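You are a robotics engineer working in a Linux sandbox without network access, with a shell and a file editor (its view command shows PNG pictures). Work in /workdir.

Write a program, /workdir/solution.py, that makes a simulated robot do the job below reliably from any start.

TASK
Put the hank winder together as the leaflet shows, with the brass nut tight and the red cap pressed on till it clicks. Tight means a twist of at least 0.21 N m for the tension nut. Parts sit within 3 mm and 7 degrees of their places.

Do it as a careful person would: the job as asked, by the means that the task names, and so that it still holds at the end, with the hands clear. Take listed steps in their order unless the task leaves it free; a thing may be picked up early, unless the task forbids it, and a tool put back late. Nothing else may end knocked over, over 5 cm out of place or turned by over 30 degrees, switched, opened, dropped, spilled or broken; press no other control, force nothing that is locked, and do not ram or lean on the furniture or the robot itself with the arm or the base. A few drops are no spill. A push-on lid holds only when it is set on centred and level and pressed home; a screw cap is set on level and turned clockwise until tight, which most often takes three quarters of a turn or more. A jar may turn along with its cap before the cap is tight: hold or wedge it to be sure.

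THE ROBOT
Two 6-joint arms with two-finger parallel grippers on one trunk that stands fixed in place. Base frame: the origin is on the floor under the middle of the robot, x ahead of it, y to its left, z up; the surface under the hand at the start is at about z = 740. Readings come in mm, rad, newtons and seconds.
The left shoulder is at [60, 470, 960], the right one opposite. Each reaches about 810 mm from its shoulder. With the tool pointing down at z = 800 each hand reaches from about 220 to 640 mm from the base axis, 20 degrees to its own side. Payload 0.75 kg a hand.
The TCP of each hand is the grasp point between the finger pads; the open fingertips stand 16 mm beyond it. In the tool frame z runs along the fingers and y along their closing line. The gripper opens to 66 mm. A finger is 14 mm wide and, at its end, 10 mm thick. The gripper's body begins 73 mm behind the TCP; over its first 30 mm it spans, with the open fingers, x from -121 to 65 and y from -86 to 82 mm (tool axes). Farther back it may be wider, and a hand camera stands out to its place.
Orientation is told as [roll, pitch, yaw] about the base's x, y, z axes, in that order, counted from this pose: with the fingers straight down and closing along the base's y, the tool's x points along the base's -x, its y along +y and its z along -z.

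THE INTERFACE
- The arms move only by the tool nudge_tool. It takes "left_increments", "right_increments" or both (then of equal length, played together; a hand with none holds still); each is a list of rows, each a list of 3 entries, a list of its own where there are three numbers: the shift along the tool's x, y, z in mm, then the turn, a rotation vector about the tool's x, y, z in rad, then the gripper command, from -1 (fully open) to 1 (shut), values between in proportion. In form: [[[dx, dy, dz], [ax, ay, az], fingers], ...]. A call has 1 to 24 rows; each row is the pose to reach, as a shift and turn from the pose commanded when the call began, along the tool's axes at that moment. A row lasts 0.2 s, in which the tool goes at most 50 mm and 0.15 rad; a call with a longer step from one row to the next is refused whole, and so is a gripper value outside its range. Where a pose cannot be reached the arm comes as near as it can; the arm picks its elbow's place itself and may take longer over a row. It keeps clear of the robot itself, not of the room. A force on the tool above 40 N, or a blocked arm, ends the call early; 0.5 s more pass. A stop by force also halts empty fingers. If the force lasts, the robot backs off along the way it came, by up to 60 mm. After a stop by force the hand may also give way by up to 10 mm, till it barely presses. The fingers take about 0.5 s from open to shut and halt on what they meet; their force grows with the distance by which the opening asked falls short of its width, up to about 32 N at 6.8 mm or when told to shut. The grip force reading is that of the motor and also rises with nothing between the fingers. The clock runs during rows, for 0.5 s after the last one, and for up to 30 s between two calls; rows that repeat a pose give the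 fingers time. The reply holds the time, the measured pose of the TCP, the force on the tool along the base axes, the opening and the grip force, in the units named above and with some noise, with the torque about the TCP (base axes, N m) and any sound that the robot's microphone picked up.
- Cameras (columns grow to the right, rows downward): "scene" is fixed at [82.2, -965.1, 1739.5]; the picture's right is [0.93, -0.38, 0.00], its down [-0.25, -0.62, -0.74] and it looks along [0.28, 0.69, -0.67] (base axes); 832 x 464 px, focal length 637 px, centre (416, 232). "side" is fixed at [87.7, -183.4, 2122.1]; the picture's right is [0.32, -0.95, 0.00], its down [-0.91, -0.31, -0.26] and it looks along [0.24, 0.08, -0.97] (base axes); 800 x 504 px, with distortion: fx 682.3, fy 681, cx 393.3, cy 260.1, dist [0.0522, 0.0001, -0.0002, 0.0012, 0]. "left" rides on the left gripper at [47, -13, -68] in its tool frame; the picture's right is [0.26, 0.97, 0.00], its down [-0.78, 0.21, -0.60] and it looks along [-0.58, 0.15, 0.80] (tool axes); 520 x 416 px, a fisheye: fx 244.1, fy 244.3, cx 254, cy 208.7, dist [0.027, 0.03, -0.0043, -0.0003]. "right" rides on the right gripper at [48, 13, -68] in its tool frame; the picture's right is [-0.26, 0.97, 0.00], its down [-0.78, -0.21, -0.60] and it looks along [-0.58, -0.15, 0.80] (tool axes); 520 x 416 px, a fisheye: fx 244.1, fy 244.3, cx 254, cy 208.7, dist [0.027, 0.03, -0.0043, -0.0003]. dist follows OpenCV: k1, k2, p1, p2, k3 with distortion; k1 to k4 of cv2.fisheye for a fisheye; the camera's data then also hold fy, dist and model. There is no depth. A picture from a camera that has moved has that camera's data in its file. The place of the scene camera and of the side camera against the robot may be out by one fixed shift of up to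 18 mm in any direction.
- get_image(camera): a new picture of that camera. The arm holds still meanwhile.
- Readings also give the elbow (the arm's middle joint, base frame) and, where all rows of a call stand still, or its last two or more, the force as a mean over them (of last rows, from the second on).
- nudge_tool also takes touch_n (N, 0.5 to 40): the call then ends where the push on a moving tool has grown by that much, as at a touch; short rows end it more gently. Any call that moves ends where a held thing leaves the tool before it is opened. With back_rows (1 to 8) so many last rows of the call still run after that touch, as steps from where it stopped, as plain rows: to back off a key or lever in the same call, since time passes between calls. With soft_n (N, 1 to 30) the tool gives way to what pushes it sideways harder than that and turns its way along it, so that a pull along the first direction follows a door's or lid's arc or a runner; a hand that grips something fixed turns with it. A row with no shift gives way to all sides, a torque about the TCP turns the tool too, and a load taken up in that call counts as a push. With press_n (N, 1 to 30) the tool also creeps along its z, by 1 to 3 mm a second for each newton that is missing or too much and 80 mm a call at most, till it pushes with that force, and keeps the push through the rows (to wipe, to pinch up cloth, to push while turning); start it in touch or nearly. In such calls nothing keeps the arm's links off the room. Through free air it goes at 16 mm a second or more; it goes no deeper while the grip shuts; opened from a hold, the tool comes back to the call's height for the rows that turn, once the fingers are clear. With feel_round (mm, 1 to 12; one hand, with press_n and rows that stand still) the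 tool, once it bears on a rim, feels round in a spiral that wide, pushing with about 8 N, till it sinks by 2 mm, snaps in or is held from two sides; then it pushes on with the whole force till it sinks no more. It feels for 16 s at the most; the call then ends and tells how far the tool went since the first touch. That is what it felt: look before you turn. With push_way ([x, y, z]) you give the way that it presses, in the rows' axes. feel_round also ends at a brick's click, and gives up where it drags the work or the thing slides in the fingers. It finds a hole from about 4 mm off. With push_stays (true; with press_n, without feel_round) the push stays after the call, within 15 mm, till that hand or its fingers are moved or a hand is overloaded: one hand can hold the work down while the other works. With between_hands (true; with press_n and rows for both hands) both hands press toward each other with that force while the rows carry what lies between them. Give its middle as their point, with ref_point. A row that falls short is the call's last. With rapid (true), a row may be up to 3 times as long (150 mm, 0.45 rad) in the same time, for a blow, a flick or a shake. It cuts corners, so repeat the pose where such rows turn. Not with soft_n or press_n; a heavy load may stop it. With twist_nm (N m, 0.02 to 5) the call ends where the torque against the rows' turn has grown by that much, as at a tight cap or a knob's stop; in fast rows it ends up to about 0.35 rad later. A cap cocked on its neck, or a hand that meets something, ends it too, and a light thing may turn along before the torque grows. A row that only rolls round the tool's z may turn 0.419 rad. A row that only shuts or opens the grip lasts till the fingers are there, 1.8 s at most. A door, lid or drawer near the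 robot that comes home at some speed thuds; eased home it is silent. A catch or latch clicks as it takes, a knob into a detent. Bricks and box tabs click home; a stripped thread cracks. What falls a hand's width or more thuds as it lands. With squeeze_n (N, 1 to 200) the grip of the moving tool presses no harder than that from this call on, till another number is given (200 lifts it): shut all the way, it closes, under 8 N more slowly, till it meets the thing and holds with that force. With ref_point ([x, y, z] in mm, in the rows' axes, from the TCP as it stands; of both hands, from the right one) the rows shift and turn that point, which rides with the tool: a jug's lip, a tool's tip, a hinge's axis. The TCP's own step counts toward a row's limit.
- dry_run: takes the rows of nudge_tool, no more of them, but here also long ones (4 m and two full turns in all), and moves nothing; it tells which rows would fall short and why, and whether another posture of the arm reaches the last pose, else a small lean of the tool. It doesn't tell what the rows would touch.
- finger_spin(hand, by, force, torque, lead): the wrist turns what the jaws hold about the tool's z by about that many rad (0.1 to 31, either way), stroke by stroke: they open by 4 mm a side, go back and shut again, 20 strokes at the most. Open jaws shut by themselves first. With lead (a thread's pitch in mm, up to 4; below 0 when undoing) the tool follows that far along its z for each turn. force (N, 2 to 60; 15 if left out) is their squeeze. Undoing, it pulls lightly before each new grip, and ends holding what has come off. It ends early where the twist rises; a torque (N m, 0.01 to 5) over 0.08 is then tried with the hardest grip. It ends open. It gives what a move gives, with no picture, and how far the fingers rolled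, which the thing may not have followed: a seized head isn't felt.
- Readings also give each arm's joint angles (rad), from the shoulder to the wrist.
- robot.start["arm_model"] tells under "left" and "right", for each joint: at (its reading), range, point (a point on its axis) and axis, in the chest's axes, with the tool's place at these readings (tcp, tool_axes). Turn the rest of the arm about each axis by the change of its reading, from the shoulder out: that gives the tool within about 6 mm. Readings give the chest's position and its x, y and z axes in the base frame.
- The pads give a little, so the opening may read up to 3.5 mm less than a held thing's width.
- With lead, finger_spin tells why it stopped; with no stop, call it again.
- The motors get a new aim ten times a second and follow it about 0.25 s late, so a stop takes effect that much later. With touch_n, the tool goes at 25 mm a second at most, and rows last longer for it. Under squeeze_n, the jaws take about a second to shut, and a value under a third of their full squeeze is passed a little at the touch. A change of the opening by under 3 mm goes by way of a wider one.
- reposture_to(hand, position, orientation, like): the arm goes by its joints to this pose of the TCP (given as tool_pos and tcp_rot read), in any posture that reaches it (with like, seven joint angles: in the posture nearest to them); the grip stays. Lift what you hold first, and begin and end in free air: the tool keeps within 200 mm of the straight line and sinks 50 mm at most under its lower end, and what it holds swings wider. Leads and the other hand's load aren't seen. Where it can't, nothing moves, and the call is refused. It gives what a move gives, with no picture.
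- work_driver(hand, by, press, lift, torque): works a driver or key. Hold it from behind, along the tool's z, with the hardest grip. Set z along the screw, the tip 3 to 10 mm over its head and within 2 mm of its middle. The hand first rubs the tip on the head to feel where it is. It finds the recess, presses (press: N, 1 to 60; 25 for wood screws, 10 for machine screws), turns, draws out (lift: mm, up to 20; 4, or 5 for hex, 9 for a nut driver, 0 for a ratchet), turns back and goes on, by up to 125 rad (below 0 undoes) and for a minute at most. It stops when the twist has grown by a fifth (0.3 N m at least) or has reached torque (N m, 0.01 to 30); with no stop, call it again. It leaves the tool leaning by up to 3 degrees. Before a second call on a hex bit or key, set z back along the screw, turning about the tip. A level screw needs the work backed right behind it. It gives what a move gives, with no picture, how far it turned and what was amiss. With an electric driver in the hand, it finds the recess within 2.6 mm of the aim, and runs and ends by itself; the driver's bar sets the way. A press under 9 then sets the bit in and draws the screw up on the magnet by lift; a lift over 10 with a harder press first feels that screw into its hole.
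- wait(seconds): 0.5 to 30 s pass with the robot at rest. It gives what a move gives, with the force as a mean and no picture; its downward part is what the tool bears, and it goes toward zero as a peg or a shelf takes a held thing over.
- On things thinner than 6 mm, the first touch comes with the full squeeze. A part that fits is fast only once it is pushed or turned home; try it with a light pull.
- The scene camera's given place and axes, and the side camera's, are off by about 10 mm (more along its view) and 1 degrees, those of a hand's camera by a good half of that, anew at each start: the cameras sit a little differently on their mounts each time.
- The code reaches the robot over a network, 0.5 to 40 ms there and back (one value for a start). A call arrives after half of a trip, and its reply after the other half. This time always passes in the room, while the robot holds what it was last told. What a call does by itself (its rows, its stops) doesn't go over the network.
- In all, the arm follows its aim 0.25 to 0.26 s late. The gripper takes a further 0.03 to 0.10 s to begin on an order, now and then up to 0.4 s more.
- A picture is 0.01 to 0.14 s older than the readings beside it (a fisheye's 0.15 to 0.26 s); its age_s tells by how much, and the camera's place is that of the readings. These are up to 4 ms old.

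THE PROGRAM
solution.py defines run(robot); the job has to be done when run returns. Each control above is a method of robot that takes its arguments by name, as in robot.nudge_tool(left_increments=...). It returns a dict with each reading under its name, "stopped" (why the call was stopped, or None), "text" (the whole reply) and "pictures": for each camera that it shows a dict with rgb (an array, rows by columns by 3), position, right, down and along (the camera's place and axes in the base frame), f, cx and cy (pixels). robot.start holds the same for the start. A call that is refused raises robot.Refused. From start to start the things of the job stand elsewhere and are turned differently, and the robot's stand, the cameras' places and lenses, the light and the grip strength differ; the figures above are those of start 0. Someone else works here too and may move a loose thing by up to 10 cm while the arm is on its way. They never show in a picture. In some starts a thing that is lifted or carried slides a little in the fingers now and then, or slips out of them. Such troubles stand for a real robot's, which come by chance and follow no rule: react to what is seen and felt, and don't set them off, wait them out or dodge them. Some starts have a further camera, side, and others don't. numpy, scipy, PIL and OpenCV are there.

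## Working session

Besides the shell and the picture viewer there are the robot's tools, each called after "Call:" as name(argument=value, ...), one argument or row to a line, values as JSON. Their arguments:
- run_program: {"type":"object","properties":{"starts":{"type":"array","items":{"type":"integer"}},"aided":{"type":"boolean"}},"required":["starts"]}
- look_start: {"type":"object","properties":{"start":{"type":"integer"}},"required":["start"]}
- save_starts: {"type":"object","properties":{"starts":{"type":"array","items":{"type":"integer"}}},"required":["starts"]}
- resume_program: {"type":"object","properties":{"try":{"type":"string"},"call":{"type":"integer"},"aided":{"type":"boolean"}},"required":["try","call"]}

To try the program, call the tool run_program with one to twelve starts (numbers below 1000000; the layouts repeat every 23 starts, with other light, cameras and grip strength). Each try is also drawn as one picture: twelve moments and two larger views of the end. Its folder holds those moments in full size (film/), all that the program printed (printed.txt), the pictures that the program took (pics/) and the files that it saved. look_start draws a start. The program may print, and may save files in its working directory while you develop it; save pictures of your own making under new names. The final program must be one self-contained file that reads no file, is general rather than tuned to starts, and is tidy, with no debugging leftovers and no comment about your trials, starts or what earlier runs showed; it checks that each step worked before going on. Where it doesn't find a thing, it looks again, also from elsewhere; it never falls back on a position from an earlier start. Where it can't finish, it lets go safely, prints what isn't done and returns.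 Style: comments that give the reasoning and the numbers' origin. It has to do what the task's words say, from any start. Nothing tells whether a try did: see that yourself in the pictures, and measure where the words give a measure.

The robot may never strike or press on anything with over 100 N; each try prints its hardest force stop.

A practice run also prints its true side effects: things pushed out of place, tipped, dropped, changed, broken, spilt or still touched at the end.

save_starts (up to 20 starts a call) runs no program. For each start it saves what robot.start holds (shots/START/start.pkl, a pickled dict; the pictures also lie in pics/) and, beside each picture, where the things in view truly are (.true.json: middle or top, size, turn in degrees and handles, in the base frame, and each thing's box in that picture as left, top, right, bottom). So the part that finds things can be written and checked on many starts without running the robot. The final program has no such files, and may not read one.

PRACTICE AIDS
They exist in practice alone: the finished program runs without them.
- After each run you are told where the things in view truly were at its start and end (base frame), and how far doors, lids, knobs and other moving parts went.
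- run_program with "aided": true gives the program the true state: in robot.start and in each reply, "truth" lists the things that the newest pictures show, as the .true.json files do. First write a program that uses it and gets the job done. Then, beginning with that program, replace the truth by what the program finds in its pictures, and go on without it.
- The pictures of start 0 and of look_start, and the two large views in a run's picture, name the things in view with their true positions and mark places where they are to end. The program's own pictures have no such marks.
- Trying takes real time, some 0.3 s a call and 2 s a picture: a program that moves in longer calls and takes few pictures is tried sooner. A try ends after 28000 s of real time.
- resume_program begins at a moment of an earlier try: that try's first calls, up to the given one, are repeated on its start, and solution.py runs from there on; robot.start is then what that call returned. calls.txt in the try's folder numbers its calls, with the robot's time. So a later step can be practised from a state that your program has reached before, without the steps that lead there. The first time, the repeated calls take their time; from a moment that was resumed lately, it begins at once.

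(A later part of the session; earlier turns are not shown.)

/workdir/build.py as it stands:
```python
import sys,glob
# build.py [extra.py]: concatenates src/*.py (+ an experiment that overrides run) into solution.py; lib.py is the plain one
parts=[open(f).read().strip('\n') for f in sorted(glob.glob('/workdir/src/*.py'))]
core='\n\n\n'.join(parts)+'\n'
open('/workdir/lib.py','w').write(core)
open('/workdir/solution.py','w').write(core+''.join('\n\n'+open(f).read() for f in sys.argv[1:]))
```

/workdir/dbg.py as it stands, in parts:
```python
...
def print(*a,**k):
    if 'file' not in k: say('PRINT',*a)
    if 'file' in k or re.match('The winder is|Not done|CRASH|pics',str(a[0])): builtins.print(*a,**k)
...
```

```bash
cd /workdir && cat src/h_task.py
```

```text
# ------------------------------------------------------------------------------------------------ taking and leaving

class Handler(Worker):
    """Picks loose parts up and sets them down."""

    nut_tight = False

    def seat_of(self, part):
        """Each part rests on the one before it; the pegs go into the winding arm wherever that points."""
        shape, base, arm = part.shape, self.room.base, self.part(ARM)
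        if shape is PEG:
            x = PEG_HOLE if part is self.part(PEG) else -PEG_HOLE
            T = arm.pose if arm.fitted else self.seat_of(arm).pose
            return Seat(T @ at((x, 0, ARM.height - PIN_LENGTH)) @ spins(PEG), PIN_LENGTH)
        tip, stack = next((tip, stack) for tip, stack in STACKS if shape in stack)
        z = BASE_TOP + sum(below.height for below in stack[:stack.index(shape)])
        z += NUT_THREAD if shape is NUT and not self.nut_tight else 0
        return Seat(base @ pose((shape is ARM) * 90 * DEG * Z, (tip[0], tip[1], z)) @ spins(shape), tip[2] - z)

    def part(self, shape):
        return next(part for part in self.room.parts if part.shape is shape)

    def planner(self, part):
        return Planner(self.room, self.hands, part, self.seat_of(part))

    def in_the_way(self, part):
        """The loose part that keeps the gripper from this one: others are thought away, nearest first, till it can."""
        shoulder = min(SHOULDER.values(), key=lambda place: norm(place - part.middle))
        behind = part.middle + 70 * unit((shoulder - part.middle) * (1, 1, 0))
        others = sorted(self.room.loose(besides=part), key=lambda other: norm(other.middle - behind))
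        poses = [other.pose for other in others]
        try:
            for other in others[:4]:
                other.pose = None
                if self.planner(part).plan():
                    return other, behind
        finally:
            for other, T in zip(others, poses):
                other.pose = T
        spot, part.last_seen, part.pose = part.middle, part.middle, None
        raise Trouble(f"no way to take hold of it at {spot.round()}")

    def above(self, part, tool, height):
        """The tool pose drawn back until the fingertips are height over the top of the part."""
        top = apply(part.pose, part.shape.solid)[:, 2].max()
        return at(max(top + height - apply(tool, TIPS)[2], height) * way_out(tool)) @ tool

    def approach(self, part, away_from=None):
        """Bring a hand above the part and look; give the move that takes it from where it is seen to be."""
        move = self.planner(part).plan(None, away_from)
        for _ in range(3):
            if move is None:
                break
            hand, before = move.hand, part.pose
            self.travel(hand, self.above(part, move.tool, 24))
            self.notice(self.look(hand), part)
            # The tool follows the part's middle and tilt, but not the meaningless spin of a round one.
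            shift = aligned(part.shape, part.pose, before) @ inv(before)
            move.tool = shift @ move.tool
            cost = Space(self.room, part).costs(hand, move.tool[None], move.grasp.opening, picking=True)
            if norm(turn_of(shift)) < 8 * DEG and cost < np.inf:
                break
            move = self.planner(part).plan(hand, away_from)
        return move

    def notice(self, view, part):
        """Check in a picture that the part, and those round it, are still where they were."""
        moved = [other for other in self.room.loose(besides=part) if self.room.gone(other, view)]
        if not self.confirm(part, view):
            moved.append(part)
        if moved:
            for other in moved:
                other.last_seen, other.pose = other.middle, None
            self.search(moved, moved[-1].last_seen)
            raise Trouble("not where it was: " + ", ".join(other.shape.name for other in moved))

    def straddle(self, part, move):
        """Bring the open fingers down on either side of the part."""
        hand, out = move.hand, way_out(move.tool)
        ready, close = self.above(part, move.tool, 8), at(7 * out) @ move.tool
        if norm(hand.miss(ready, BITE)[:2]) > 12 or angle(hand.tool[:3, 1], ready[:3, 1]) > 10 * DEG:
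            self.travel(hand, self.above(part, move.tool, 24))
        hand.opening = move.grasp.opening
        hand.go(ready)
        hand.settle(ready, BITE, 1.5)
        if hand.lower(close, BITE, 15, 7, out) < 4:
            hand.steer(at(-2.5 * out) @ close, BITE, True)
        if hand.lower(move.tool, BITE, 3, 3, out) > 3.5 or norm(hand.miss(move.tool, BITE)[:2]) > 4:
            hand.go(self.above(part, hand.tool, 24))
            raise Trouble("the fingers are held up")

    def take(self, part, move):
        hand, shape = move.hand, part.shape
        self.straddle(part, move)
        hand.grip(0, squeeze_n=200)
        self.calibration.loosen(BOARD, 0.7)
        # The opening reads about 1 mm less than the width held.
        if not move.grasp.width - 4 < hand.width < (2 * shape.radius if shape.round else move.grasp.width) + 2:
            width = hand.width
            hand.grip(min(max(move.grasp.opening, width + 10), OPEN))
            hand.go(self.above(part, hand.tool, 24))
            part.last_seen, part.pose = part.middle, None
            raise Trouble(f"the fingers closed to {width} mm, not to its {move.grasp.width} mm")
        hand.load, part.pose = Load(part, move.grasp, move.tool), None
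        hand.go(at(30 * Z) @ hand.tool, 7)  # straight up, out of any cup or holder

    def measure(self, hand, view):
        """Where the part sits in the fingers. They centre it and line it up, but it may slide or tilt between them."""
        load = hand.load
        for shifts, tilts in (((0, 4, -4), (0, 12, -12, 28, -28)), ((0, 7, -7, 14), range(-90, 91, 15))):
            guesses = np.array([at(BITE + (x, 0, z)) @ about(Y, tilt * DEG) @ at(-BITE) @ load.pose
                                for x, z, tilt in grid(shifts[:3], shifts, tilts)])
            fit = Fit(load.part.shape, [view], view.tool @ guesses, (4, 3, 2, 1.2, 0.8), (6, 0.5, 6, 0.015, 0.3, 0.015), view.tool)
            if fit.good and fit.quality > 0.38:
                break
        if fit.good:
            load.pose = aligned(load.part.shape, inv(view.tool) @ fit.pose, load.pose)
        return fit.good

    def hover(self, hand, seat):
        """Carry the load to above its seat and measure it there. Gives the pose in which it is to be let go."""
        load = hand.load
        for attempt in range(4):
            tools = at(3 * Z) @ seat.poses @ load.tool
            costs = Space(self.room, load.part).costs(hand, tools, load.opening, seat.depth + 20, near=True)
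            if costs.min() == np.inf:
                raise Trouble("as it lies in the fingers, it cannot be put there")
            before, choice = load.pose, costs.argmin()
            self.travel(hand, at((seat.depth + 20) * Z) @ tools[choice])
            view = self.look_at_base(hand, 0.7) if seat.final else self.look(hand)
            seen = self.measure(hand, view)
            if seat.final:
                if BASE not in view.edges and attempt == 0:
                    self.find_plates()
                    seen = False
                elif load.part.shape is PEG:
                    self.follow_arm([view])
                seat = self.seat_of(load.part)
            if seen and norm(turn_of(load.pose @ inv(before))) < 5 * DEG:
                break
        return seat.poses[choice]

    def follow_arm(self, views):
        """The fitted winding arm is free to turn on its spindle."""
        arm = self.part(ARM)
        guesses = self.seat_of(arm).pose @ about(Z, np.arange(-30, 31, 5) * DEG)
        fit = Fit(ARM, views, np.concatenate([[arm.pose], guesses]), (4, 3, 2, 1.2, 0.8), (0.3, 0.3, 0.1, 0.001, 0.001, 0.2))
        if fit.good:
            arm.pose = fit.pose

    def let_go(self, hand):
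        """Open, and draw back until the part can be seen whole."""
        load, hand.load = hand.load, None
        load.part.pose, load.part.views = hand.tool @ load.pose, []
        hand.grip(load.opening)
        hand.go(self.above(load.part, hand.tool, 24), 9)
        hand.grip(OPEN)

    def set_down(self, hand, seat):
        load = hand.load
        tool = self.hover(hand, seat) @ load.tool
        hand.go(at(8 * Z) @ tool)
        if hand.lower(at(-9 * Z) @ tool, BITE, 2.5, 2) > 9 + 7:
            hand.go(at(30 * Z) @ hand.tool)
            raise Trouble("something lies on the spot where it was to be set down")
        self.let_go(hand)
        self.notice(self.look(hand), load.part)

    def put_aside(self, hand):
        """After trouble: set down what the hand still holds, on a free spot or else where it came from."""
        avoid = None
        for last in (False, False, True):
            load = hand.load
            if not hand.holding:
                break
            try:
                move = Move() if last else self.planner(load.part).relay([Move(0, hand, load)], Move(), avoid)
                avoid = move.seat and place_of(move.seat.pose)
                self.set_down(hand, move.seat or Seat(load.origin[None]))
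            except Trouble as trouble:
                print(f"Setting the {load.part.shape.name} aside: {trouble}.")
        if hand.holding:
            bottom = apply(hand.tool @ hand.load.pose, hand.load.part.shape.solid)[:, 2].min()
            hand.lower(at((TABLE - bottom) * Z) @ hand.tool, BITE, 4, 3)
            self.let_go(hand)
        if hand.load:  # it has slipped out, somewhere near here
            hand.load.part.last_seen, hand.load = np.r_[place_of(hand.tool)[:2], BOARD_TOP], None
            hand.grip(OPEN)


# ------------------------------------------------------------------------------------------------ the job

# A part goes on if it is within about 1.5 mm. Where it does not, these offsets are tried, with a picture before each ring.
TAPS = [np.vstack([0 * X, radius * spokes(count, 0.3 * count)]) for radius, count in ((1.4, 6), (2.8, 9), (4.2, 13))]
STROKE = 2.7  # how far the wrist rolls to either side
NUT_TWIST = 0.21  # N m, as the task asks


class Assembler(Handler):
    def seated(self, part, T):
        """Whether a measured pose is the seat's, as far as a picture tells. A part on its spindle cannot be off sideways,
        and one that has missed it or hangs on its tip is 5 mm or more too high."""
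        seat = self.seat_of(part).pose
        error = inv(seat) @ aligned(part.shape, T, seat)
        return norm(error[:2, 3]) < 3.5 and -6 < error[2, 3] < 4 and angle(axis_of(error), Z) < 9 * DEG

    def enter(self, hand, tool, depth, offsets):
        """Tap until the part sinks over its spindle or into its hole. Gives the tool pose that then has it seated."""
        mouth, probe = place_of(hand.load.pose), min(depth + 2, 9)
        for offset in offsets:
            entry = at(offset + depth * Z) @ tool
            if hand.miss(entry, mouth)[2] < 10:
                hand.go(at(15 * Z) @ entry)
            hand.settle(at(6 * Z) @ entry, mouth, 0.35)
            # The heights are good to about 2 mm, and a chamfer takes up 1 mm more.
            if hand.lower(at(-probe * Z) @ entry, mouth, 2.5, 3.2) < probe - min(depth - 2.2, 6):
                return at(hand.miss(entry, mouth) * (1, 1, 0) + offset) @ tool
        return None

    def insert(self, hand):
        """Bring the load to its seat, and see that it is there and has not just slid or tilted in the fingers."""
        load, shape = hand.load, hand.load.part.shape
        for offsets in TAPS:
            seat = self.seat_of(load.part)
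            target = self.hover(hand, seat)
            tool = self.enter(hand, target @ load.tool, seat.depth, offsets)
            if tool is not None:
                mouth = place_of(load.pose)
                if seat.depth > 25 and hand.lower(at(7 * Z) @ tool, mouth, 12, 7) < 7:
                    hand.steer(at(4 * Z) @ tool, mouth, True)
                hand.lower(tool, mouth, 3, 3.2)
                if shape is CAP:
                    self.press(hand, tool, mouth)
                self.measure(hand, self.look_at_base(hand, 1.5))
                if self.seated(load.part, hand.tool @ load.pose):
                    return
            hand.go(at(15 * Z) @ hand.tool, 5)
            self.calibration.loosen(BASE, 2)
        raise Trouble("it does not go on")

    @property
    def cap_holds(self):
        """It snaps as it goes home, and pops if it comes off again."""
        return [sound for sound in self.sounds if sound in ("snap", "click", "pop")][-1:] in (["snap"], ["click"])

    def press(self, hand, tool, point):
        """Push harder and harder until the cap is heard; that takes about 10 N, and 14 mm make up to 30 N."""
        for depth in np.arange(2, 15, 2):
            if self.cap_holds or not hand.steer(at(-depth * Z) @ tool, point, True, pressing=True):
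                break
        hand.play([hand.q] * 2, pressing=True)

    def press_with_fingertips(self, cap):
        hand = self.right
        tools = self.seat_of(cap).poses @ at(CAP.height * Z) @ POINTING_DOWN @ at(-TIPS)
        tool = tools[Space(self.room, cap).costs(hand, tools, 0).argmin()]
        self.travel(hand, at(30 * Z) @ tool)
        hand.grip(0, squeeze_n=10)
        hand.settle(at(8 * Z) @ tool, TIPS, 1)
        hand.lower(tool, TIPS, 3, 3)
        self.press(hand, tool, TIPS)
        hand.go(at(30 * Z) @ tool)
        hand.grip(OPEN)

    def screw_down(self, nut):
        """Turn the nut clockwise stroke by stroke; it runs freely for some six turns of 1.25 mm."""
        hand, (_, _, width, _, _) = self.right, HOLDS[NUT][0]
        # At this height the pads lie on the nut's rim all the way down.
        tools = self.seat_of(nut).poses @ at((21 - NUT_THREAD) * Z) @ POINTING_DOWN
        tool = tools[abs(hand.joints_for(tools)[:, 5] + STROKE - 0.2).argmin()]
        self.travel(hand, self.above(nut, tool, 24))
        self.look_at_base(hand, 0.7)
        tool[:2, 3] = place_of(self.seat_of(nut).pose)[:2]
        hand.opening = width + 14
        hand.settle(tool, 11 * Z, 0.7)
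        idle = []
        for _ in range(16):
            hand.roll(-STROKE - hand.q[5], 0.4)
            hand.settle(frame(hand.tool[:3, 0], -Z, place_of(tool)), 11 * Z, 0.7)
            hand.grip(0, squeeze_n=9)
            if abs(hand.width - width) > 4:
                break
            if hand.roll(2 * STROKE, 0.25, twist_nm=0.15):
                idle.append(self.twist(hand))
            elif self.tighten(hand, np.clip(np.median(idle or [0.05]), 0, 0.1)):
                self.nut_tight = True
                break
            hand.grip(width + 14)
        hand.grip(width + 14)
        hand.go(self.above(nut, hand.tool, 24), 9)
        hand.grip(OPEN)
        if not self.seen_seated(nut, [self.look_at_base(hand, 2.5)]) and self.nut_tight:
            raise Trouble("the nut has jammed before it is down on the cone")

    def twist(self, hand):
        """The clockwise twist that the hand gives, with the wrist's own friction in it."""
        return hand.reading[hand.side + "_torque"][2]

    def tighten(self, hand, friction):
        """Go on in small steps with the full grip. True once the twist is well over what is asked.

        One reading is off by up to 0.1 N m, so several are averaged. The pads slip at about 0.35 N m.
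        """
        hand.grip(0, squeeze_n=200)
        twists = []
        while len(twists) < 30 and hand.q[5] < JOINT_MAX[5]:
            hand.roll(0.03, 0.03)
            twists.append(self.twist(hand) - friction)
            if len(twists) >= 4 and np.mean(twists[-4:]) > 1.45 * NUT_TWIST:
                return True
            if len(twists) >= 10 and np.mean(twists[-6:]) < 0.3 * NUT_TWIST:
                return False
        return len(twists) >= 10 and np.mean(twists[-10:]) > 1.15 * NUT_TWIST

    def seen_seated(self, part, views):
        """Whether the part is seen in its seat. Before it says no, it looks from two more sides."""
        shape, views = part.shape, list(views)
        for more in (True, True, False):
            seat = self.seat_of(part).pose
            fit = Fit(shape, views, at(np.outer((0, 7, 14), Z)) @ seat, (4, 3, 2, 1.2), (2, 2, 3, 0.1, 0.1, 0.2))
            if fit.good and self.seated(part, fit.pose):
                return True
            if more:
                views += filter(None, [self.look_at(apply(seat, shape.middle), 90, views)])
        return False

    def fit_on(self, hand):
        part = hand.load.part
        self.insert(hand)
        self.let_go(hand)
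        view = self.look_at_base(hand, 2)
        if not self.seen_seated(part, [view]):
            part.last_seen, part.pose = part.middle, None
            raise Trouble("it is not seen in its place")
        part.pose, part.fitted = self.seat_of(part).pose, True
        if part.shape is ARM:
            self.follow_arm([view])

    def install(self, part):
        """Find the part, take it, if need be by way of a free spot, and put it on; after trouble, begin again."""
        for _ in range(12):
            try:
                if part.pose is None:
                    self.search([part], part.last_seen)
                if part.pose is None:
                    raise Trouble("it is not to be found")
                if self.seated(part, part.pose):
                    part.pose, part.fitted = self.seat_of(part).pose, True
                    return
                moving, move = part, self.approach(part)
                if move is None:
                    moving, spot = self.in_the_way(part)
                    move = self.approach(moving, spot)
                if move is None:
                    raise Trouble(f"the {moving.shape.name} is in its way")
                self.take(moving, move)
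                if not move.seat.final:
                    self.set_down(move.hand, move.seat)
                    continue
                self.fit_on(move.hand)
                return
            except Trouble as trouble:
                print(f"The {part.shape.name}: {trouble}.")
                for hand in self.hands:
                    self.put_aside(hand)
        raise Trouble(f"the {part.shape.name} could not be put on")

    def straighten(self, arm):
        """Shut the fingers on the winding arm where it should be, between cap and peg; that turns it into line."""
        planner = self.planner(arm)
        moves = planner.picks(self.seat_of(arm).pose, [[Grasp(ARM, (x, 9, 28, 0, 0), lean * DEG) for lean in (0, 15, -15)]
                                                       for x in (40, -40)])
        if moves:
            move = moves[0]
            move.grasp.opening = OPEN
            self.travel(move.hand, at(75 * Z) @ move.tool)
            self.straddle(arm, move)
            move.hand.settle(move.tool, BITE, 0.3)
            move.hand.grip(0, squeeze_n=12)
            move.hand.grip(OPEN)
            move.hand.go(at(75 * Z) @ move.tool)

    def inspect(self):
        """Look at the whole winder from two sides and put right what has shifted. False if it has to look again."""
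        arm, views = self.part(ARM), []
        self.calibration.loosen(BASE, 2)
        for _ in range(2):
            views += filter(None, [self.look_at(apply(self.room.base, np.array([0, -10, 800.0])), 130, views)])
        self.room.map_fixtures()
        self.follow_arm(views)
        # The nut and the cap keep the parts under them in place.
        missing = [part for part in self.room.parts if part.shape in (GUIDE, CAP, PEG) and not self.seen_seated(part, views)]
        for part in missing:
            part.last_seen, part.pose, part.fitted = part.middle, None, False
        if missing or not self.cap_holds:
            return False
        # The pegs are 65 mm out, so 1.7 degrees put them 2 mm off their places.
        if angle(arm.pose[:3, 0], self.seat_of(arm).pose[:3, 0]) > 1.7 * DEG:
            self.straighten(arm)
            return False
        return True

    def assemble(self):
        self.survey()
        for _ in range(4):
            for part in self.room.parts:
                if not part.fitted:
                    self.install(part)
                for _ in range(3):
                    if part.shape is NUT and not self.nut_tight:
                        self.screw_down(part)
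                    if part.shape is CAP and not self.cap_holds:
                        self.press_with_fingertips(part)
                if part.shape is NUT and not self.nut_tight or part.shape is CAP and not self.cap_holds:
                    raise Trouble(f"the {part.shape.name} does not come fast")
            if self.inspect():
                return
        raise Trouble("the last check of the winder keeps failing")


def run(robot):
    job = Assembler(robot)
    try:
        job.assemble()
        print("The winder is put together.")
    except Trouble as trouble:
        missing = [part.shape.name for part in job.room.parts if not part.fitted]
        print(f"Not done: {trouble}. Not on the winder: {', '.join(missing) or 'nothing'}.")
    for hand in job.hands:
        try:
            job.rest(hand)
        except Trouble as trouble:
            print(f"The {hand.side} hand is not back at rest: {trouble}.")
```

```bash
cd /workdir && cat dbg.py off.py s.sh resume.py t2.py; ls runs
```

```text
import pickle,time,traceback,builtins
np.set_printoptions(precision=1,suppress=True,linewidth=170)
LOG=[]; CALLS=[]; EXTRA={'calls':CALLS}; NOW={'t':0,'n':0}; JOB=[]
_say=open('say.txt','w'); _tr=open('trace.txt','w')
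def say(*a): builtins.print('%d %.0f'%(NOW['n'],NOW['t']),*a,file=_say,flush=True)
def print(*a,**k):
    if 'file' not in k: say('PRINT',*a)
    if 'file' in k or re.match('The winder is|Not done|CRASH|pics',str(a[0])): builtins.print(*a,**k)
_look=Hand.look
def look(self):
    v=_look(self); d={k:getattr(v,k) for k in('q','width','focal','centre','dist','read_mount','white')}; d.update(png=cv2.imencode('.png',v.raw)[1],side=self.side,tag=EXTRA.get('tag',''),truth=self.reading.get('truth'),time=self.reading['time'],state=self.calibration.state.copy(),load=self.load and (self.load.part.shape.name,self.load.tool,self.load.pose),call=NOW['n'],parts=[(p.pose,p.fitted) for p in JOB[0].room.parts]); v.n=len(LOG); v.log=d; LOG.append(d); return v
Hand.look=look
def save(job): r=job.room; EXTRA['room']=(r.leaflet,r.near_edge,r.left_edge); pickle.dump((LOG,job.calibration.state,EXTRA),open('log.pkl','wb'))
def deg(a): return np.round(np.degrees(a),1)
def desc(T,shape): return '%s %s tilt %.0f'%(shape.name,apply(T,shape.middle).round(1),np.degrees(angle(axis_of(T),Z))) if T is not None else shape.name+' NONE'
class Spy:
    def __init__(s,r): s.r=r; s.start=r.start; s.Refused=r.Refused
    def __getattr__(s,name):
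        def call(**k):
            o=getattr(s.r,name)(**k); NOW['n']+=1
            if name=='get_image':
                if 'heard' in o.get('text',''): say('! image heard')
                return o
            NOW['t']=o['time']; side=k.get('hand') or ('left' if 'left_increments' in k else 'right')
            rows=k.get(side+'_increments',[]); extra=[l for l in o['text'].split('\n') if not re.match(r'(left_|right_|time|chest|\w+ joints allow|stops so far)',l)]
            print(NOW['n'],'%.1f'%o['time'],side[0],len(rows),{a:b for a,b in k.items() if 'incr' not in a} or '',np.array(o[side+'_tool_pos']),'F',np.array(o[side+'_ft_force']),'w',o[side+'_width'],'q',np.array2string(np.array(o[side+'_joint angles'])[[0,1,3,4,5,6]],precision=2),' '.join(extra)[:300],file=_tr,flush=True)
            if o['stopped'] or 'heard' in o['text']: say('!',side[0],re.sub(r'stopped in row|\(\w+ hand\)|\(the readings.*?\)|; the commanded.*?one','',' '.join(extra))[:120])
            return o
        return call
def wrap(cls,name,after=None,before=None):
    f=getattr(cls,name)
    def g(self,*a,**k):
        b=before(self,*a,**k) if before else None; n=NOW['n']; r=f(self,*a,**k)
        if after: after(self,r,b,NOW['n']-n,*a,**k)
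        return r
    setattr(cls,name,g)
F=lambda h:np.array(h.reading[h.side+'_ft_force'])
wrap(Worker,'__init__',lambda s,*a:JOB.append(s))
wrap(Worker,'survey',lambda s,*a:say('survey',len(LOG),'leaflet',s.room.leaflet is not None and place_of(s.room.leaflet),'missing',[p.shape.name for p in s.room.parts if p.pose is None]))
wrap(Worker,'search',lambda s,r,b,n,parts,*a:say('search',len(LOG),[desc(p.pose,p.shape) for p in parts]))
wrap(Worker,'find_plates',lambda s,*a:say('plates',s.calibration.state[30:]))
wrap(Worker,'look_at_base',lambda s,r,b,*a:(BASE not in r.edges or norm(s.calibration.state[33:35]-b[33:35])>1) and say('base',r.n,BASE in r.edges,(s.calibration.state-b)[33:]*(1,1,57.3)),lambda s,*a:s.calibration.state.copy())
wrap(Handler,'take',lambda s,r,b,n,p,m:say('took w',m.hand.width),lambda s,p,m:say('MOVE',len(LOG)-1,desc(p.pose,p.shape),m.hand.side[0],'lean %.0f z %.0f'%(np.degrees(np.arctan2(-m.grasp.tool[0,2]-m.grasp.tool[1,2],-m.grasp.tool[2,2])),apply(m.grasp.tool,BITE)[2]),'cost %.1f'%m.cost,'final' if m.seat.final else 'relay tilt %.0f'%np.degrees(angle(axis_of(m.seat.pose),Z))))
wrap(Handler,'straddle',lambda s,r,b,n,p,m:say(' miss',m.hand.miss(m.tool,BITE)))
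def _m(s,r,b,n,h,v): d=h.load.pose@inv(b); say(' inhand',v.n,r,apply(d,BITE)-BITE,'tilt',deg(turn_of(d)[1]),'err',place_of(inv(s.seat_of(h.load.part).pose)@h.tool@h.load.pose) if norm(place_of(s.seat_of(h.load.part).pose-h.tool@h.load.pose))<15 else '')
wrap(Handler,'measure',_m,lambda s,h,v:h.load.pose)
import inspect as _i
def _caller(): return _i.currentframe().f_back.f_back.f_back.f_code.co_name
wrap(Hand,'lower',lambda h,r,b,n,g,p,step,*a:_caller()!='straddle' and say('  lower',_caller(),step,'from',b,'to',h.miss(g,p),'F %.0f'%F(h)[2]),lambda h,g,p,*a:h.miss(g,p))
wrap(Assembler,'seen_seated',lambda s,r,b,n,p,v:say('SEEN' if r else 'NOT SEEN',p.shape.name,v[0].n,'+%d'%n if n else ''))
wrap(Assembler,'enter',lambda s,r,b,n,h,*a:say(' enter',r is not None,'calls',n,'fr',h.friction))
TW=[]
wrap(Assembler,'twist',lambda s,r,*a:TW.append(round(r*100)))
wrap(Assembler,'screw_down',lambda s,*a:(say('screw',s.nut_tight,TW),TW.clear()))
wrap(Assembler,'tighten',lambda s,r,*a:TW.append(r),lambda s,*a:TW.append('T'))
wrap(Assembler,'press',lambda s,r,b,n,h,t,p:say(' press',n,s.cap_holds,h.miss(t,p)))
wrap(Assembler,'straighten',lambda s,*a:say('STRAIGHTENED'))
wrap(Handler,'follow_arm',lambda s,*a:say(' arm',deg(turn_of(inv(s.seat_of(s.part(ARM)).pose)@s.part(ARM).pose)[2]),place_of(inv(s.seat_of(s.part(ARM)).pose)@s.part(ARM).pose)))
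_run=run
def run(robot):
    try: _run(Spy(robot))
    except Exception: say(traceback.format_exc()); print('CRASH')
    finally:
        save(JOB[0]); print('pics',len(LOG),'cpu %.0f'%time.process_time(),'fitted',sum(p.fitted for p in JOB[0].room.parts))
import pickle,sys
import lib
from lib import *
from mont import mont
from crop import crop
from calv import grid as drawgrid
np.set_printoptions(precision=2,suppress=True,linewidth=170)
class FakeHand:
    def __init__(s,side,cal): s.side=side; s.calibration=cal; s.casts=[]; s.slots=slice(0,15) if side=='left' else slice(15,30)
    tool_at=Hand.tool_at; joints_for=Hand.joints_for
def load(run):
    LOG,state=pickle.load(open(f'runs/{run}/log.pkl','rb'))[:2]; cal=Calibration(); cal.state=state; hs={s:FakeHand(s,cal) for s in SHOULDER}; V=[]
    for d in LOG:
        v=View.__new__(View); v.__dict__.update(d); v.raw=d['raw'] if 'raw' in d else cv2.imdecode(d['png'],1); v.hand=hs[d['side']]; v.edges={}; v.locate(); V.append(v)
    return V,cal,hs
def plane(v,T,u,w,ur,wr,k,gamma=.6,step=10):
    U,W=np.meshgrid(np.arange(*ur,1/k),np.arange(wr[1],wr[0],-1/k)); P=apply(T,(U[...,None]*u+W[...,None]*w).reshape(-1,3)).reshape(U.shape+(3,))
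    im=sample(v.raw,v.project(P))[...,::-1]; im=(255*(im/255.)**gamma).astype(np.uint8)
    return drawgrid(im,ur[0],-wr[1],k,step,ysign=-1)
from tab import truth
def gauge(cal,s):
    th={t['name']:t for t in truth(s)}; b=th['winder parts board']
    return BOARD.pose(cal.state)@inv(pose((b['yaw']+90)*DEG*Z,(*b['centre'][:2],0)))
def loadold(s):
    fn=f'v/old{s}.pkl'
    import os
    if not os.path.exists(fn):
        log,pics=pickle.load(open(f'runs/006_start{s}/log.pkl','rb')); cal=Calibration(); hs={k:FakeHand(k,cal) for k in SHOULDER}; W=[]; found=False
        for p in [p for p in pics if p['cam']=='right']+[p for p in pics if p['cam']=='left']:
            h=hs[p['cam']]; h.q=inverse(h.side,read_pose(p['state'],h.side)); h.width=p['state'][h.side+'_width']; v=View(h,p); v.balance(); W.append(v)
            if not found: found=cal.find_plates(v)
            if found and h.width>60: cal.add(v,True)
        os.makedirs(f'runs/old_start{s}',exist_ok=True)
        pickle.dump(([dict({k:getattr(v,k) for k in('q','width','raw','focal','centre','dist','read_mount','white')},side=v.hand.side,tag='') for v in W if v.width>60],cal.state),open(f'runs/old_start{s}/log.pkl','wb')); open(fn,'w')
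    return load(f'old_start{s}')
NAMES={'cork drag washer':WASHER,'feed spool':SPOOL,'tension cone':CONE,'line guide':GUIDE,'arm bush':BUSH,'winding arm':ARM,'hank peg':PEG,'tension nut':NUT,'spindle cap':CAP}
def overlay(v,shape,T,size=200,r=None,text=''):
    c=apply(T,shape.middle); uv=v.project(c); r=244/norm(v.eye-c)*(r or max(shape.radius,shape.height/2)*1.35+8); im=crop(v.raw[...,::-1].copy(),*uv,r,size)
    e=shape.edges; eye=apply(inv(T),v.eye); a,b=(dot(eye-e[:,:3],e[:,k:k+3])>0 for k in(6,9)); m=((a!=b)|a&(e[:,15]>0))&shape.unhidden(e[:,:3],eye)
    U=v.project(apply(T,e[m,:3]))
    for u,ok in zip((U-uv)*size/(2*r)+size/2-.5,v.clear(U)): cv2.circle(im,(int(u[0]*16),int(u[1]*16)),12,(255,0,255) if ok else (0,128,0),-1,cv2.LINE_AA,4)
    cv2.putText(im,text,(2,12),0,.42,(0,255,255)); return im
def best_views(V,c,n=3):
    W=sorted([v for v in V if v.clear(v.project(c+15*np.vstack([np.eye(3),-np.eye(3)]))).all()],key=lambda v:norm(v.eye-c)); out=[]
    for v in W:
        if len(out)<n and all(angle(v.eye-c,w.eye-c)>.3 for w in out): out.append(v)
    return out
def getrun(s): return load(f'008_start{s}') if s in(0,22) else loadold(s)
import glob as _g
def getrun(s):
    r=[f.split('/')[1] for f in sorted(_g.glob(f'runs/*_start{s}/log.pkl')) if not f.startswith(('runs/old','runs/00') ) or f.startswith(('runs/008','runs/009'))]
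    for run in r[::-1]:
        try:
            o=load(run)
            if len(o[0])>=15: return o
        except Exception: pass
    return loadold(s)
def loadat(run):
    """views located with the state that followed them"""
    V,cal,hs=load(run); S=[v.state for v in V[1:]]+[cal.state]
    for v,s in zip(V,S): v.after=s; v.locate(s)
    return V,cal,hs
SH={s.name:s for s in NAMES.values()}
def inhand(v):
    name,gt,T0=v.load; shape=SH[name]
    G=np.array([at(BITE+sh)@about(Y,t*DEG)@at(-BITE)@inv(gt) for sh in [(0,0,0)]+[(x,0,z) for x in(-4,4) for z in(-4,4)] for t in(0,-12,12,-28,28)])
    return shape,Fit(shape,[v],v.tool@G,(4,3,2,1.2,.8),(6,.5,6,.015,.3,.015),v.tool)
#!/bin/bash
# s.sh run [from] [to]: compact say log
grep -E '^[0-9]+ [0-9]+ |Error|File' runs/$1/say.txt | awk -v a=${2:-0} -v b=${3:-99999} '($1+0>=a && $1+0<=b) || /Error|File/' | sed 's/\.\( \|\]\)/\1/g; s/  */ /g; s/\[ /[/g; s/ \]/]/g; s/; the commanded pose is now the measured one//g' | cut -c1-${4:-150}
def restore(robot,run,call):
    LOG0=pickle.load(open(f'/workdir/runs/{run}/log.pkl','rb'))[0]; job=Assembler(Spy(robot)); NOW['n']=call
    d=[d for d in LOG0 if d['call']>call][0]; job.calibration.state=d['state'].copy()
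    job.calibration.information=job.calibration.prior[1]*100
    for h in job.hands: h.casts=[x['white']/x['white'].mean() for x in LOG0 if x['side']==h.side]
    job.room.map_fixtures(); return job
def tr(o,*names): return [(t['name'].split()[-1],t['centre'],t['yaw'],t['tilt']) for t in o.get('truth') or [] if t['name'].split()[-1] in names]
from t3 import *
for s in map(int,sys.argv[1:]):
    room,hs=getroom(s); A=Assembler.__new__(Assembler); A.room=room; A.hands=[hs['right'],hs['left']]; out=[]
    for h in A.hands: h.q=np.zeros(6)
    for p in room.parts:
        if p.pose is None: continue
        t0=time.time(); o=p.shape.name[-5:]+':'
        for k in range(5):
            m=A.plan(p); q=p
            if m is None:
                try: q,spot=A.in_the_way(p)
                except Trouble: o+='NONE'; break
                m=A.plan(q,away_from=spot); o+='[%s]'%q.shape.name[-5:]
                if m is None: o+='NONE'; break
            o+='%s%.0f(%.1f)'%(m.hand.side[0],np.degrees(m.grasp.lean),m.cost); q.pose=m.seat.pose
            if m.seat.final: break
            tl=np.degrees(angle(axis_of(q.pose),Z)); o+='>%d,%d/%.0f '%(*q.middle[:2],tl)
            if tl<30: q.pose=at(np.r_[q.middle[:2],apply(q.pose,q.shape.solid)[:,2].min()])@(about(Z,np.arctan2(q.pose[1,0],q.pose[0,0])))
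        p.fitted=True; out.append(o+' %.0fs'%(time.time()-t0))
    print(s,' | '.join(out),flush=True)
003_start22
004_start0
005_start0
006_start12
006_start19
006_start2
006_start9
007_start2
008_start0
008_start22
009_start1
009_start14
009_start16
009_start20
009_start21
009_start3
009_start4
009_start5
009_start6
009_start8
009_start9
010_start10
010_start17
011_start10
012_start10
013_start10
014_start10
014_start18
old_start12
old_start19
old_start2
old_start9
```

```bash
cd /workdir && python build.py dbg.py && python -c "import lib; print('ok')" && cat t3.py && sed -i 's/m=A.plan(p); q=p/m=A.planner(p).plan(); q=p/; s/m=A.plan(q,away_from=spot)/m=A.planner(q).plan(None,spot)/; s/np.degrees(m.grasp.lean)/np.degrees(np.arctan2(-m.grasp.tool[0,2]-m.grasp.tool[1,2],-m.grasp.tool[2,2]))/' t2.py && time python t2.py 17 10 0 22
```

```text
ok
from off import *
import time,os
def getroom(s):
    V,cal,hs=getrun(s); V=[v for v in V if v.tag!='grip'][::1 if len(V)<30 or s in(0,22) else 3]; room=Room(cal)
    fn=f'v/room{s}.pkl'
    if os.path.exists(fn):
        room.leaflet,room.near_edge,room.left_edge,P=pickle.load(open(fn,'rb')); room.map_fixtures()
        for p,T in zip(room.parts,P): p.pose=T
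    else:
        room.leaflet=find_leaflet(V); room.near_edge, room.left_edge = find_table(V, place_of(room.board)); room.map_fixtures(); room.find(room.parts,V)
        pickle.dump((room.leaflet,room.near_edge,room.left_edge,[p.pose for p in room.parts]),open(fn,'wb'))
    return room,hs
def why(room,hs,p):
    sp=Space(room,p); shape=p.shape; T=p.pose
    if shape.round: T=frame(Z+1e-3*X,axis_of(T),place_of(T))
    poses=np.concatenate([side@spins(shape) for side in([T,flipped(shape,T)] if shape.reversible else [T])])
    print(shape.name,p.middle.round(),'tilt',np.degrees(angle(axis_of(T),Z)).round(),'axis',axis_of(p.pose),'x',p.pose[:3,0],'leaflet',place_of(room.leaflet).round(),'from leaflet',apply(inv(room.leaflet),p.middle).round())
    for h in hs.values():
        n=np.zeros(6,int); leans=set()
        for hold in HOLDS[shape]:
          for lean in Planner.LEANS:
            g=Grasp(shape,hold,lean); t=poses@g.tool
            t=t[axis_of(t)[:,2]<-np.cos(62*DEG)]; n[0]+=len(t)
            t=t[room_to_limits(h.joints_for(t))>0]; n[1]+=len(t)
            t=t[room_to_limits(h.joints_for(at(60*Z)@t))>0]; n[2]+=len(t)
            t=t[sp.tight.gap(t,gripper_fingers(g.opening))>1]; n[3]+=len(t)
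            t=t[sp.tight.gap(at(15*way_out(t))@t,gripper_fingers(g.opening))>1]; n[4]+=len(t)
            t=t[sp.body.gap(t,BODY)>3]; n[5]+=len(t)
            if len(t): leans.add(round(lean/DEG))
        print('  ',h.side,norm((p.middle-SHOULDER[h.side])[:2]).round(),n,sorted(leans))
if __name__=='__main__':
  for s,idx in((22,(8,9)),(0,(1,6,8,9)),(12,(4,))):
    room,hs=getroom(s)
    for i in idx: why(room,hs,room.parts[i])
17 spool:l-25(1.7) 1s | cone:r-30(1.4) 0s | nut:l-25(1.8) 1s | bush:l-10(2.1)>295,35/0 r-0(0.0) 3s | g arm:l-10(2.4)>359,-4/0 r-5(0.1) 2s | d cap:r-15(0.2) 1s | peg:l-0(2.0)>351,-4/0 r-0(0.0) 3s | peg:r-20(0.5) 1s
10 asher:r-35(1.9) 1s | spool:l-30(2.6)>351,-97/0 r-0(0.0) 3s | cone:r-20(0.9) 0s | nut:r-0(0.0) 1s | guide:r-0(0.0) 0s | bush:r-15(0.2) 1s | g arm:r10(1.8) 0s | d cap:l-150(8.4)>295,30/105 l60(7.1)>295,30/24 r-0(0.0) 5s | peg:r-20(0.3) 1s | peg:r-0(0.0) 1s
0 asher:r-25(1.0) 1s | spool:r-50(3.2) 0s | cone:r-0(0.0) 0s | nut:r-25(0.5) 0s | guide:r-5(0.1) 0s | bush:l-0(2.1)>345,-6/0 r-0(0.0) 4s | g arm:l-25(3.8)>361,65/0 r-10(0.2) 2s | d cap:r-5(0.0) 1s | peg:r-0(0.0) 1s | peg:r-35(1.0) 1s
22 asher:r5(0.6) 1s | spool:l-0(2.4)>357,112/0 r-20(0.3) 4s | cone:l-0(2.1)>349,16/0 r-0(0.0) 2s | nut:r-0(0.0) 1s | guide:r-15(0.3) 0s | bush:l-50(4.7)>349,-7/0 r-0(0.0) 4s | g arm:r-35(1.2) 1s | d cap:r-0(0.1) 0s | peg:l-130(9.2)>421,-47/90 l-135(8.7)>381,-39/90 r55(3.6) 4s | peg:r-45(2.1) 0s
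real	1m24.295s
user	1m37.001s
sys	0m0.646s
```

Call:
run_program(
  starts=[17,10,2],
)

```text
start 17: the program ran to its end; ended at 1246 s after 587 calls; force stops 14, the hardest at 40 N; side effects: none; picture: runs/015_start17/film.png
truly, at the start (base frame, mm): cork drag washer middle [517.0, -48.0, 746.0], turned -131.0 degrees; feed spool middle [530.0, 329.0, 766.0], turned -116.0 degrees; tension cone middle [474.0, 59.0, 757.0], turned 95.0 degrees; line guide middle [510.0, 20.0, 782.0], turned -90.0 degrees; arm bush middle [636.0, 252.0, 754.0], turned 146.0 degrees; winding arm middle [426.0, 275.0, 761.0], turned -98.0 degrees; hank peg middle [363.0, 266.0, 782.0], turned 5.0 degrees; hank peg middle [274.0, 159.0, 773.0], turned 55.0 degrees; tension nut middle [313.0, 306.0, 758.0], turned -162.0 degrees; spindle cap middle [379.0, 66.0, 758.0], turned -93.0 degrees; winder parts board middle [420.0, 145.0, 752.0], turned -90.0 degrees; winder base middle [410.0, -215.0, 787.0], turned -90.0 degrees; winder leaflet middle [742.0, -30.0, 873.0], turned -93.0 degrees
truly, at the end (base frame, mm): cork drag washer middle [408.0, -100.0, 760.0], turned -162.0 degrees; feed spool middle [409.0, -100.0, 786.0], turned 23.0 degrees; tension cone middle [409.0, -100.0, 814.0], turned -16.0 degrees; line guide middle [288.0, 45.0, 755.0], turned -67.0 degrees; arm bush middle [636.0, 252.0, 754.0], turned 146.0 degrees; winding arm middle [426.0, 276.0, 761.0], turned -99.0 degrees; hank peg middle [363.0, 267.0, 782.0], turned 4.0 degrees; hank peg middle [274.0, 159.0, 773.0], turned 55.0 degrees; tension nut middle [409.0, -100.0, 831.0], turned -115.0 degrees; spindle cap middle [378.0, 67.0, 758.0], turned -93.0 degrees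; yellow beaded hook middle [327.0, -508.0, 756.0], turned -82.0 degrees; blue beaded hook middle [412.0, -526.0, 756.0], turned -96.0 degrees; yellow rig braid middle [341.0, -613.0, 750.0]; blue rig braid middle [421.0, -628.0, 750.0]; rig parts board middle [420.0, -625.0, 747.0], turned -90.0 degrees; red beaded hook middle [509.0, -512.0, 756.0], turned -76.0 degrees
Not done: the line guide could not be put on. Not on the winder: line guide, bush, winding arm, red cap, peg, peg.
pics 79 cpu 103 fitted 4

start 10: the program ran to its end; ended at 2301 s after 1597 calls; force stops 0; side effects: none; picture: runs/015_start10/film.png
truly, at the start (base frame, mm): cork drag washer middle [368.0, 143.0, 755.0], turned -90.0 degrees; feed spool middle [554.0, 113.0, 768.0], turned 104.0 degrees; tension cone middle [504.0, 20.0, 757.0], turned -20.0 degrees; line guide middle [492.0, -92.0, 782.0], turned -91.0 degrees; arm bush middle [388.0, 65.0, 763.0], turned 154.0 degrees; winding arm middle [555.0, -139.0, 754.0], turned -83.0 degrees; hank peg middle [453.0, 42.0, 782.0], turned -35.0 degrees; hank peg middle [306.0, -32.0, 782.0], turned -142.0 degrees; tension nut middle [361.0, 7.0, 758.0], turned 141.0 degrees; spindle cap middle [565.0, 238.0, 749.0], turned -117.0 degrees; winder parts board middle [405.0, 35.0, 752.0], turned -91.0 degrees; winder base middle [410.0, -315.0, 787.0], turned -90.0 degrees
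truly, at the end (base frame, mm): cork drag washer middle [409.0, -200.0, 760.0], turned -149.0 degrees; feed spool middle [409.0, -200.0, 786.0], turned 138.0 degrees; tension cone middle [409.0, -200.0, 814.0], turned 125.0 degrees; line guide middle [357.0, -60.0, 782.0], turned -45.0 degrees; arm bush middle [388.0, 65.0, 763.0], turned 154.0 degrees; winding arm middle [556.0, -139.0, 754.0], turned -84.0 degrees; hank peg middle [288.0, 29.0, 782.0], turned -31.0 degrees; hank peg middle [306.0, -31.0, 782.0], turned -142.0 degrees; tension nut middle [409.0, -200.0, 831.0], turned 108.0 degrees; spindle cap middle [565.0, 238.0, 749.0], turned -117.0 degrees; yellow beaded hook middle [327.0, -608.0, 756.0], turned -82.0 degrees; blue beaded hook middle [412.0, -626.0, 756.0], turned -96.0 degrees; winder base middle [410.0, -315.0, 787.0], turned -90.0 degrees; yellow rig braid middle [340.0, -713.0, 750.0]; red beaded hook middle [509.0, -612.0, 756.0], turned -76.0 degrees; blue rig braid middle [420.0, -728.0, 750.0]
Not done: the line guide could not be put on. Not on the winder: line guide, bush, winding arm, red cap, peg, peg.
pics 190 cpu 176 fitted 4

start 2: the program ran to its end; ended at 1385 s after 774 calls; force stops 0; side effects: none; picture: runs/015_start2/film.png
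truly, at the start (base frame, mm): cork drag washer middle [344.0, -1.0, 754.0], turned -108.0 degrees; feed spool middle [572.0, 161.0, 769.0], turned 95.0 degrees; tension cone middle [611.0, -104.0, 748.0], turned 69.0 degrees; line guide middle [576.0, -24.0, 782.0], turned -92.0 degrees; arm bush middle [358.0, 130.0, 763.0], turned -2.0 degrees; winding arm middle [480.0, 144.0, 765.0], turned -92.0 degrees; hank peg middle [531.0, 49.0, 782.0], turned -140.0 degrees; hank peg middle [390.0, 286.0, 773.0], turned 73.0 degrees; tension nut middle [418.0, 55.0, 758.0], turned -78.0 degrees; spindle cap middle [497.0, -48.0, 758.0], turned -54.0 degrees; winder parts board middle [489.0, 103.0, 752.0], turned -92.0 degrees; winder base middle [460.0, -265.0, 787.0], turned -90.0 degrees
truly, at the end (base frame, mm): cork drag washer middle [460.0, -150.0, 760.0], turned -69.0 degrees; feed spool middle [459.0, -149.0, 786.0], turned 45.0 degrees; tension cone middle [460.0, -150.0, 814.0], turned -91.0 degrees; line guide middle [460.0, -213.0, 787.0], turned 90.0 degrees; arm bush middle [460.0, -330.0, 768.0], turned -96.0 degrees; winding arm middle [460.0, -330.0, 790.0], turned -91.0 degrees; hank peg middle [461.0, -265.0, 816.0], turned 123.0 degrees; hank peg middle [459.0, -395.0, 816.0], turned -1.0 degrees; tension nut middle [460.0, -150.0, 831.0], turned -149.0 degrees; spindle cap middle [460.0, -330.0, 808.0], turned -72.0 degrees; yellow beaded hook middle [377.0, -558.0, 756.0], turned -82.0 degrees; blue beaded hook middle [463.0, -575.0, 756.0], turned -96.0 degrees; yellow rig braid middle [391.0, -663.0, 750.0]; winder base middle [460.0, -265.0, 787.0], turned -90.0 degrees; blue rig braid middle [471.0, -678.0, 750.0]; rig parts board middle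 [470.0, -675.0, 747.0], turned -90.0 degrees
The winder is put together.
pics 96 cpu 116 fitted 10
```

```bash
cd /workdir; ./s.sh 015_start17 0 99999 170
```

```text
3 5 plates [418 156.9 -0 403.9 -201.6 -0]
58 168 survey 19 leaflet [649.5 -26 740] missing []
61 198 PRINT The cork washer: a move was refused (row 2 steps farther than a row can; nothing moved).
63 200 MOVE 19 cork washer [517.5 -45.8 745.8] tilt 0 r lean -15 z 7 cost 0.7 final
69 208 miss [-1.8 -0.8 -1.3]
71 212 took w 40.9
74 218 inhand 20 True [-2.3 0.2 0.2] tilt -2.0 err 
82 227 lower enter 2.5 from [0.1 -0.2 16] to [1 0.6 2.1] F 3
82 227 enter True calls 8 fr [0.8 1.1 1 0.8 1 0.8]
88 239 lower insert 12 from [0 0 66.7] to [-0.2 0.1 2.8] F 6
91 242 lower insert 3 from [0.2 0 5.1] to [0.1 -0 0.9] F 6
92 242 inhand 21 True [-0.1 0.3 1] tilt -1.6 err [1.7 1.2 -0.1]
96 246 base 22 True [0.9 0.5 0.2]
96 246 SEEN cork washer 22 
100 261 MOVE 23 spool [529.1 330.3 767.1] tilt 13 l lean -25 z 20 cost 1.7 final
109 274 miss [0.3 0.4 0.3]
111 277 took w 54.9
114 287 inhand 24 True [0.3 0.2 0.2] tilt -1.1 err 
126 299 lower enter 2.5 from [-0.1 0.6 13.8] to [0.8 -1.3 1.5] F 4
126 299 enter True calls 12 fr [1.2 1 0.8 0.8 0.8 1.1]
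131 308 lower insert 12 from [0 0 54.1] to [-0.5 1 -1] F 10
133 310 ! l 2 : the force on the tool passed its limit at 40 N 
133 310 lower insert 3 from [-0.7 1 2.9] to [-0.7 1.3 1] F 1
134 310 inhand 25 True [-3.2 0.6 1.5] tilt 3.4 err [1.3 -2.1 0.9]
142 327 SEEN spool 26 +4
146 340 MOVE 28 cone [474.5 61.6 757.1] tilt 0 l lean -5 z 6 cost 2.0 relay tilt 0
151 347 miss [0.2 -0.5 -1]
153 350 took w 34.3
155 355 inhand 29 True [-1.3 0 -0.7] tilt -3.1 err 
160 362 lower set_down 2.5 from [0.5 0.3 17.2] to [0.1 -0.5 9.4] F 6
169 380 MOVE 31 cone [358 -3.3 758.9] tilt 2 r lean -0 z 6 cost 0.0 final
174 388 miss [0.5 -0.9 -0.1]
176 391 took w 34.6
178 394 inhand 32 True [-1.1 0.6 0.9] tilt -2.0 err 
189 406 lower enter 2.5 from [0.1 0.2 14.4] to [-0.2 -0.7 2] F 4
189 406 enter True calls 11 fr [0.9 1 0.7 1.2 0.8 0.8]
191 410 lower insert 12 from [0 0 14.6] to [0.2 0.1 2] F 5
195 414 lower insert 3 from [0.1 0.4 6.8] to [0 0.2 1.4] F 5
196 414 inhand 33 True [0.2 -0.1 0.1] tilt -2.2 err [0.1 -0.3 1.4]
200 419 SEEN cone 34 
204 434 MOVE 35 nut [312.6 306.9 758.6] tilt 0 l lean -25 z 11 cost 1.8 final
209 442 miss [0.2 -0.8 -0.6]
211 446 took w 30.6
214 456 inhand 36 True [1.5 0.2 -1.8] tilt -0.0 err 
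223 466 lower enter 2.5 from [0.3 0.2 12.4] to [0 -1.1 6.5] F 0
224 467 ! l 3 : the force on the tool passed its limit at 40 N 
232 475 lower enter 2.5 from [-0.8 0.9 3.2] to [-0.5 0.6 3.2] F 3
232 475 enter True calls 18 fr [0.8 1 0.8 1.7 1.3 1.1]
233 476 lower insert 3 from [0 0 1.2] to [0.2 -0.1 1] F 8
234 476 inhand 37 True [-2.8 -0 1] tilt -1.8 err [1 -0.5 1.2]
238 481 SEEN nut 38 
307 675 ! r 7 : the torque grew by the amount asked
316 685 base 40 True [-1.3 -0.3 0]
316 685 SEEN nut 40 
316 685 screw True [1, 14, 11, 8, 5, -1, 12, 6, 22, 23, 18, 'T', 22, 43, 49, 59, True]
319 691 ! r 3 : the force on the tool passed its limit at 40 N 
321 695 ! r 4 : the force on the tool passed its limit at 40 N 
324 700 MOVE 42 line guide [509.8 24.3 775.2] tilt 5 r lean -35 z 30 cost 1.4 final
325 702 ! r 4 : the force on the tool passed its limit at 40 N 
326 703 ! r 4 : the force on the tool passed its limit at 40 N 
336 720 PRINT The line guide: the fingers are held up.
338 722 MOVE 43 line guide [510.3 22.3 775] tilt 0 r lean -30 z 30 cost 1.0 final
339 724 ! r 4 : the force on the tool passed its limit at 40 N 
347 736 ! r 1 : the force on the tool passed its limit at 40 N 
348 739 PRINT The line guide: the fingers are held up.
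350 740 MOVE 44 line guide [511 27 773.4] tilt 6 r lean -30 z 30 cost 1.0 final
351 743 ! r 3 : the force on the tool passed its limit at 40 N 
352 744 ! r 5 : the force on the tool passed its limit at 40 N 
353 746 ! r 6 : the force on the tool passed its limit at 40 N 
354 747 ! r 6 : the force on the tool passed its limit at 40 N 
355 749 ! r 4 : the force on the tool passed its limit at 40 N 
364 762 miss [0.3 0.8 -0]
366 766 took w 17.6
369 772 inhand 45 True [0.5 0.4 -1.5] tilt 11.5 err 
369 772 PRINT The line guide: as it lies in the fingers, it cannot be put there.
372 782 inhand 46 True [-1.7 -0.7 3.3] tilt 5.5 err 
374 784 inhand 47 True [-0.1 -0.1 0.1] tilt 0.4 err 
379 790 lower set_down 2.5 from [0.6 1.1 17.6] to [0.7 0.7 11] F 6
389 811 search 51 ['line guide [321.3 15.1 760.3] tilt 92']
389 811 PRINT Setting the line guide aside: not where it was: line guide.
398 848 PRINT The line guide: no way to take hold of it at [321 15 759].
402 858 search 55 ['line guide [320.9 14.8 757.7] tilt 90']
407 873 MOVE 55 line guide [320.7 15 757.6] tilt 90 r lean -65 z 38 cost 10.5 relay tilt 90
408 876 ! r 5 : the force on the tool passed its limit at 40 N 
415 886 miss [-0.3 -0.3 1.1]
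418 890 PRINT The line guide: the fingers closed to 20.0 mm, not to its 18 mm.
423 900 search 58 ['line guide [320.6 14.1 758.1] tilt 88']
432 928 MOVE 60 line guide [320.6 14.5 758] tilt 90 l lean 90 z 30 cost 14.9 relay tilt 90
442 948 miss [0.6 -1 2.3]
444 952 took w 17.5
447 962 inhand 61 True [-0.4 -0.1 7.1] tilt -1.1 err 
453 968 lower set_down 2.5 from [-0.8 -0.2 18.5] to [0.8 -1.5 10.4] F 7
462 992 MOVE 63 line guide [295.4 44.2 756.1] tilt 91 r lean -135 z 30 cost 9.6 relay tilt 105
468 1000 miss [1.1 1.7 2.9]
470 1003 took w 16.6
472 1007 inhand 64 True [2.1 0 5.4] tilt -1.0 err 
476 1012 lower set_down 2.5 from [0.4 -0.2 17.7] to [0.8 1.8 13.1] F 4
482 1020 MOVE 66 line guide [295.7 43 755.8] tilt 92 r lean -130 z 38 cost 9.9 relay tilt 105
487 1028 miss [-0.6 0 -0.5]
489 1031 took w 17.0
491 1034 inhand 67 True [0.6 -0.1 3.5] tilt -2.5 err 
497 1042 lower set_down 2.5 from [1.3 1 17.4] to [1 1 8.1] F 8
519 1111 MOVE 71 line guide [293.7 43.3 756.8] tilt 93 l lean -60 z 30 cost 6.4 relay tilt 0
530 1127 PRINT The line guide: the fingers are held up.
543 1171 MOVE 74 line guide [293.5 43.3 758.1] tilt 85 l lean -60 z 30 cost 6.0 relay tilt 0
553 1187 PRINT The line guide: the fingers are held up.
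559 1197 MOVE 77 line guide [293.5 42.8 755.8] tilt 86 l lean -60 z 38 cost 5.3 relay tilt 0
571 1217 PRINT The line guide: the fingers are held up.
573 1220 MOVE 78 line guide [293.4 42.8 755.9] tilt 86 l lean -60 z 38 cost 5.1 relay tilt 0
584 1235 PRINT The line guide: the fingers are held up.
584 1235 PRINT Not done: the line guide could not be put on Not on the winder: line guide, bush, winding arm, red cap, peg, peg.
586 1246 PRINT pics 79 cpu 103 fitted 4
```

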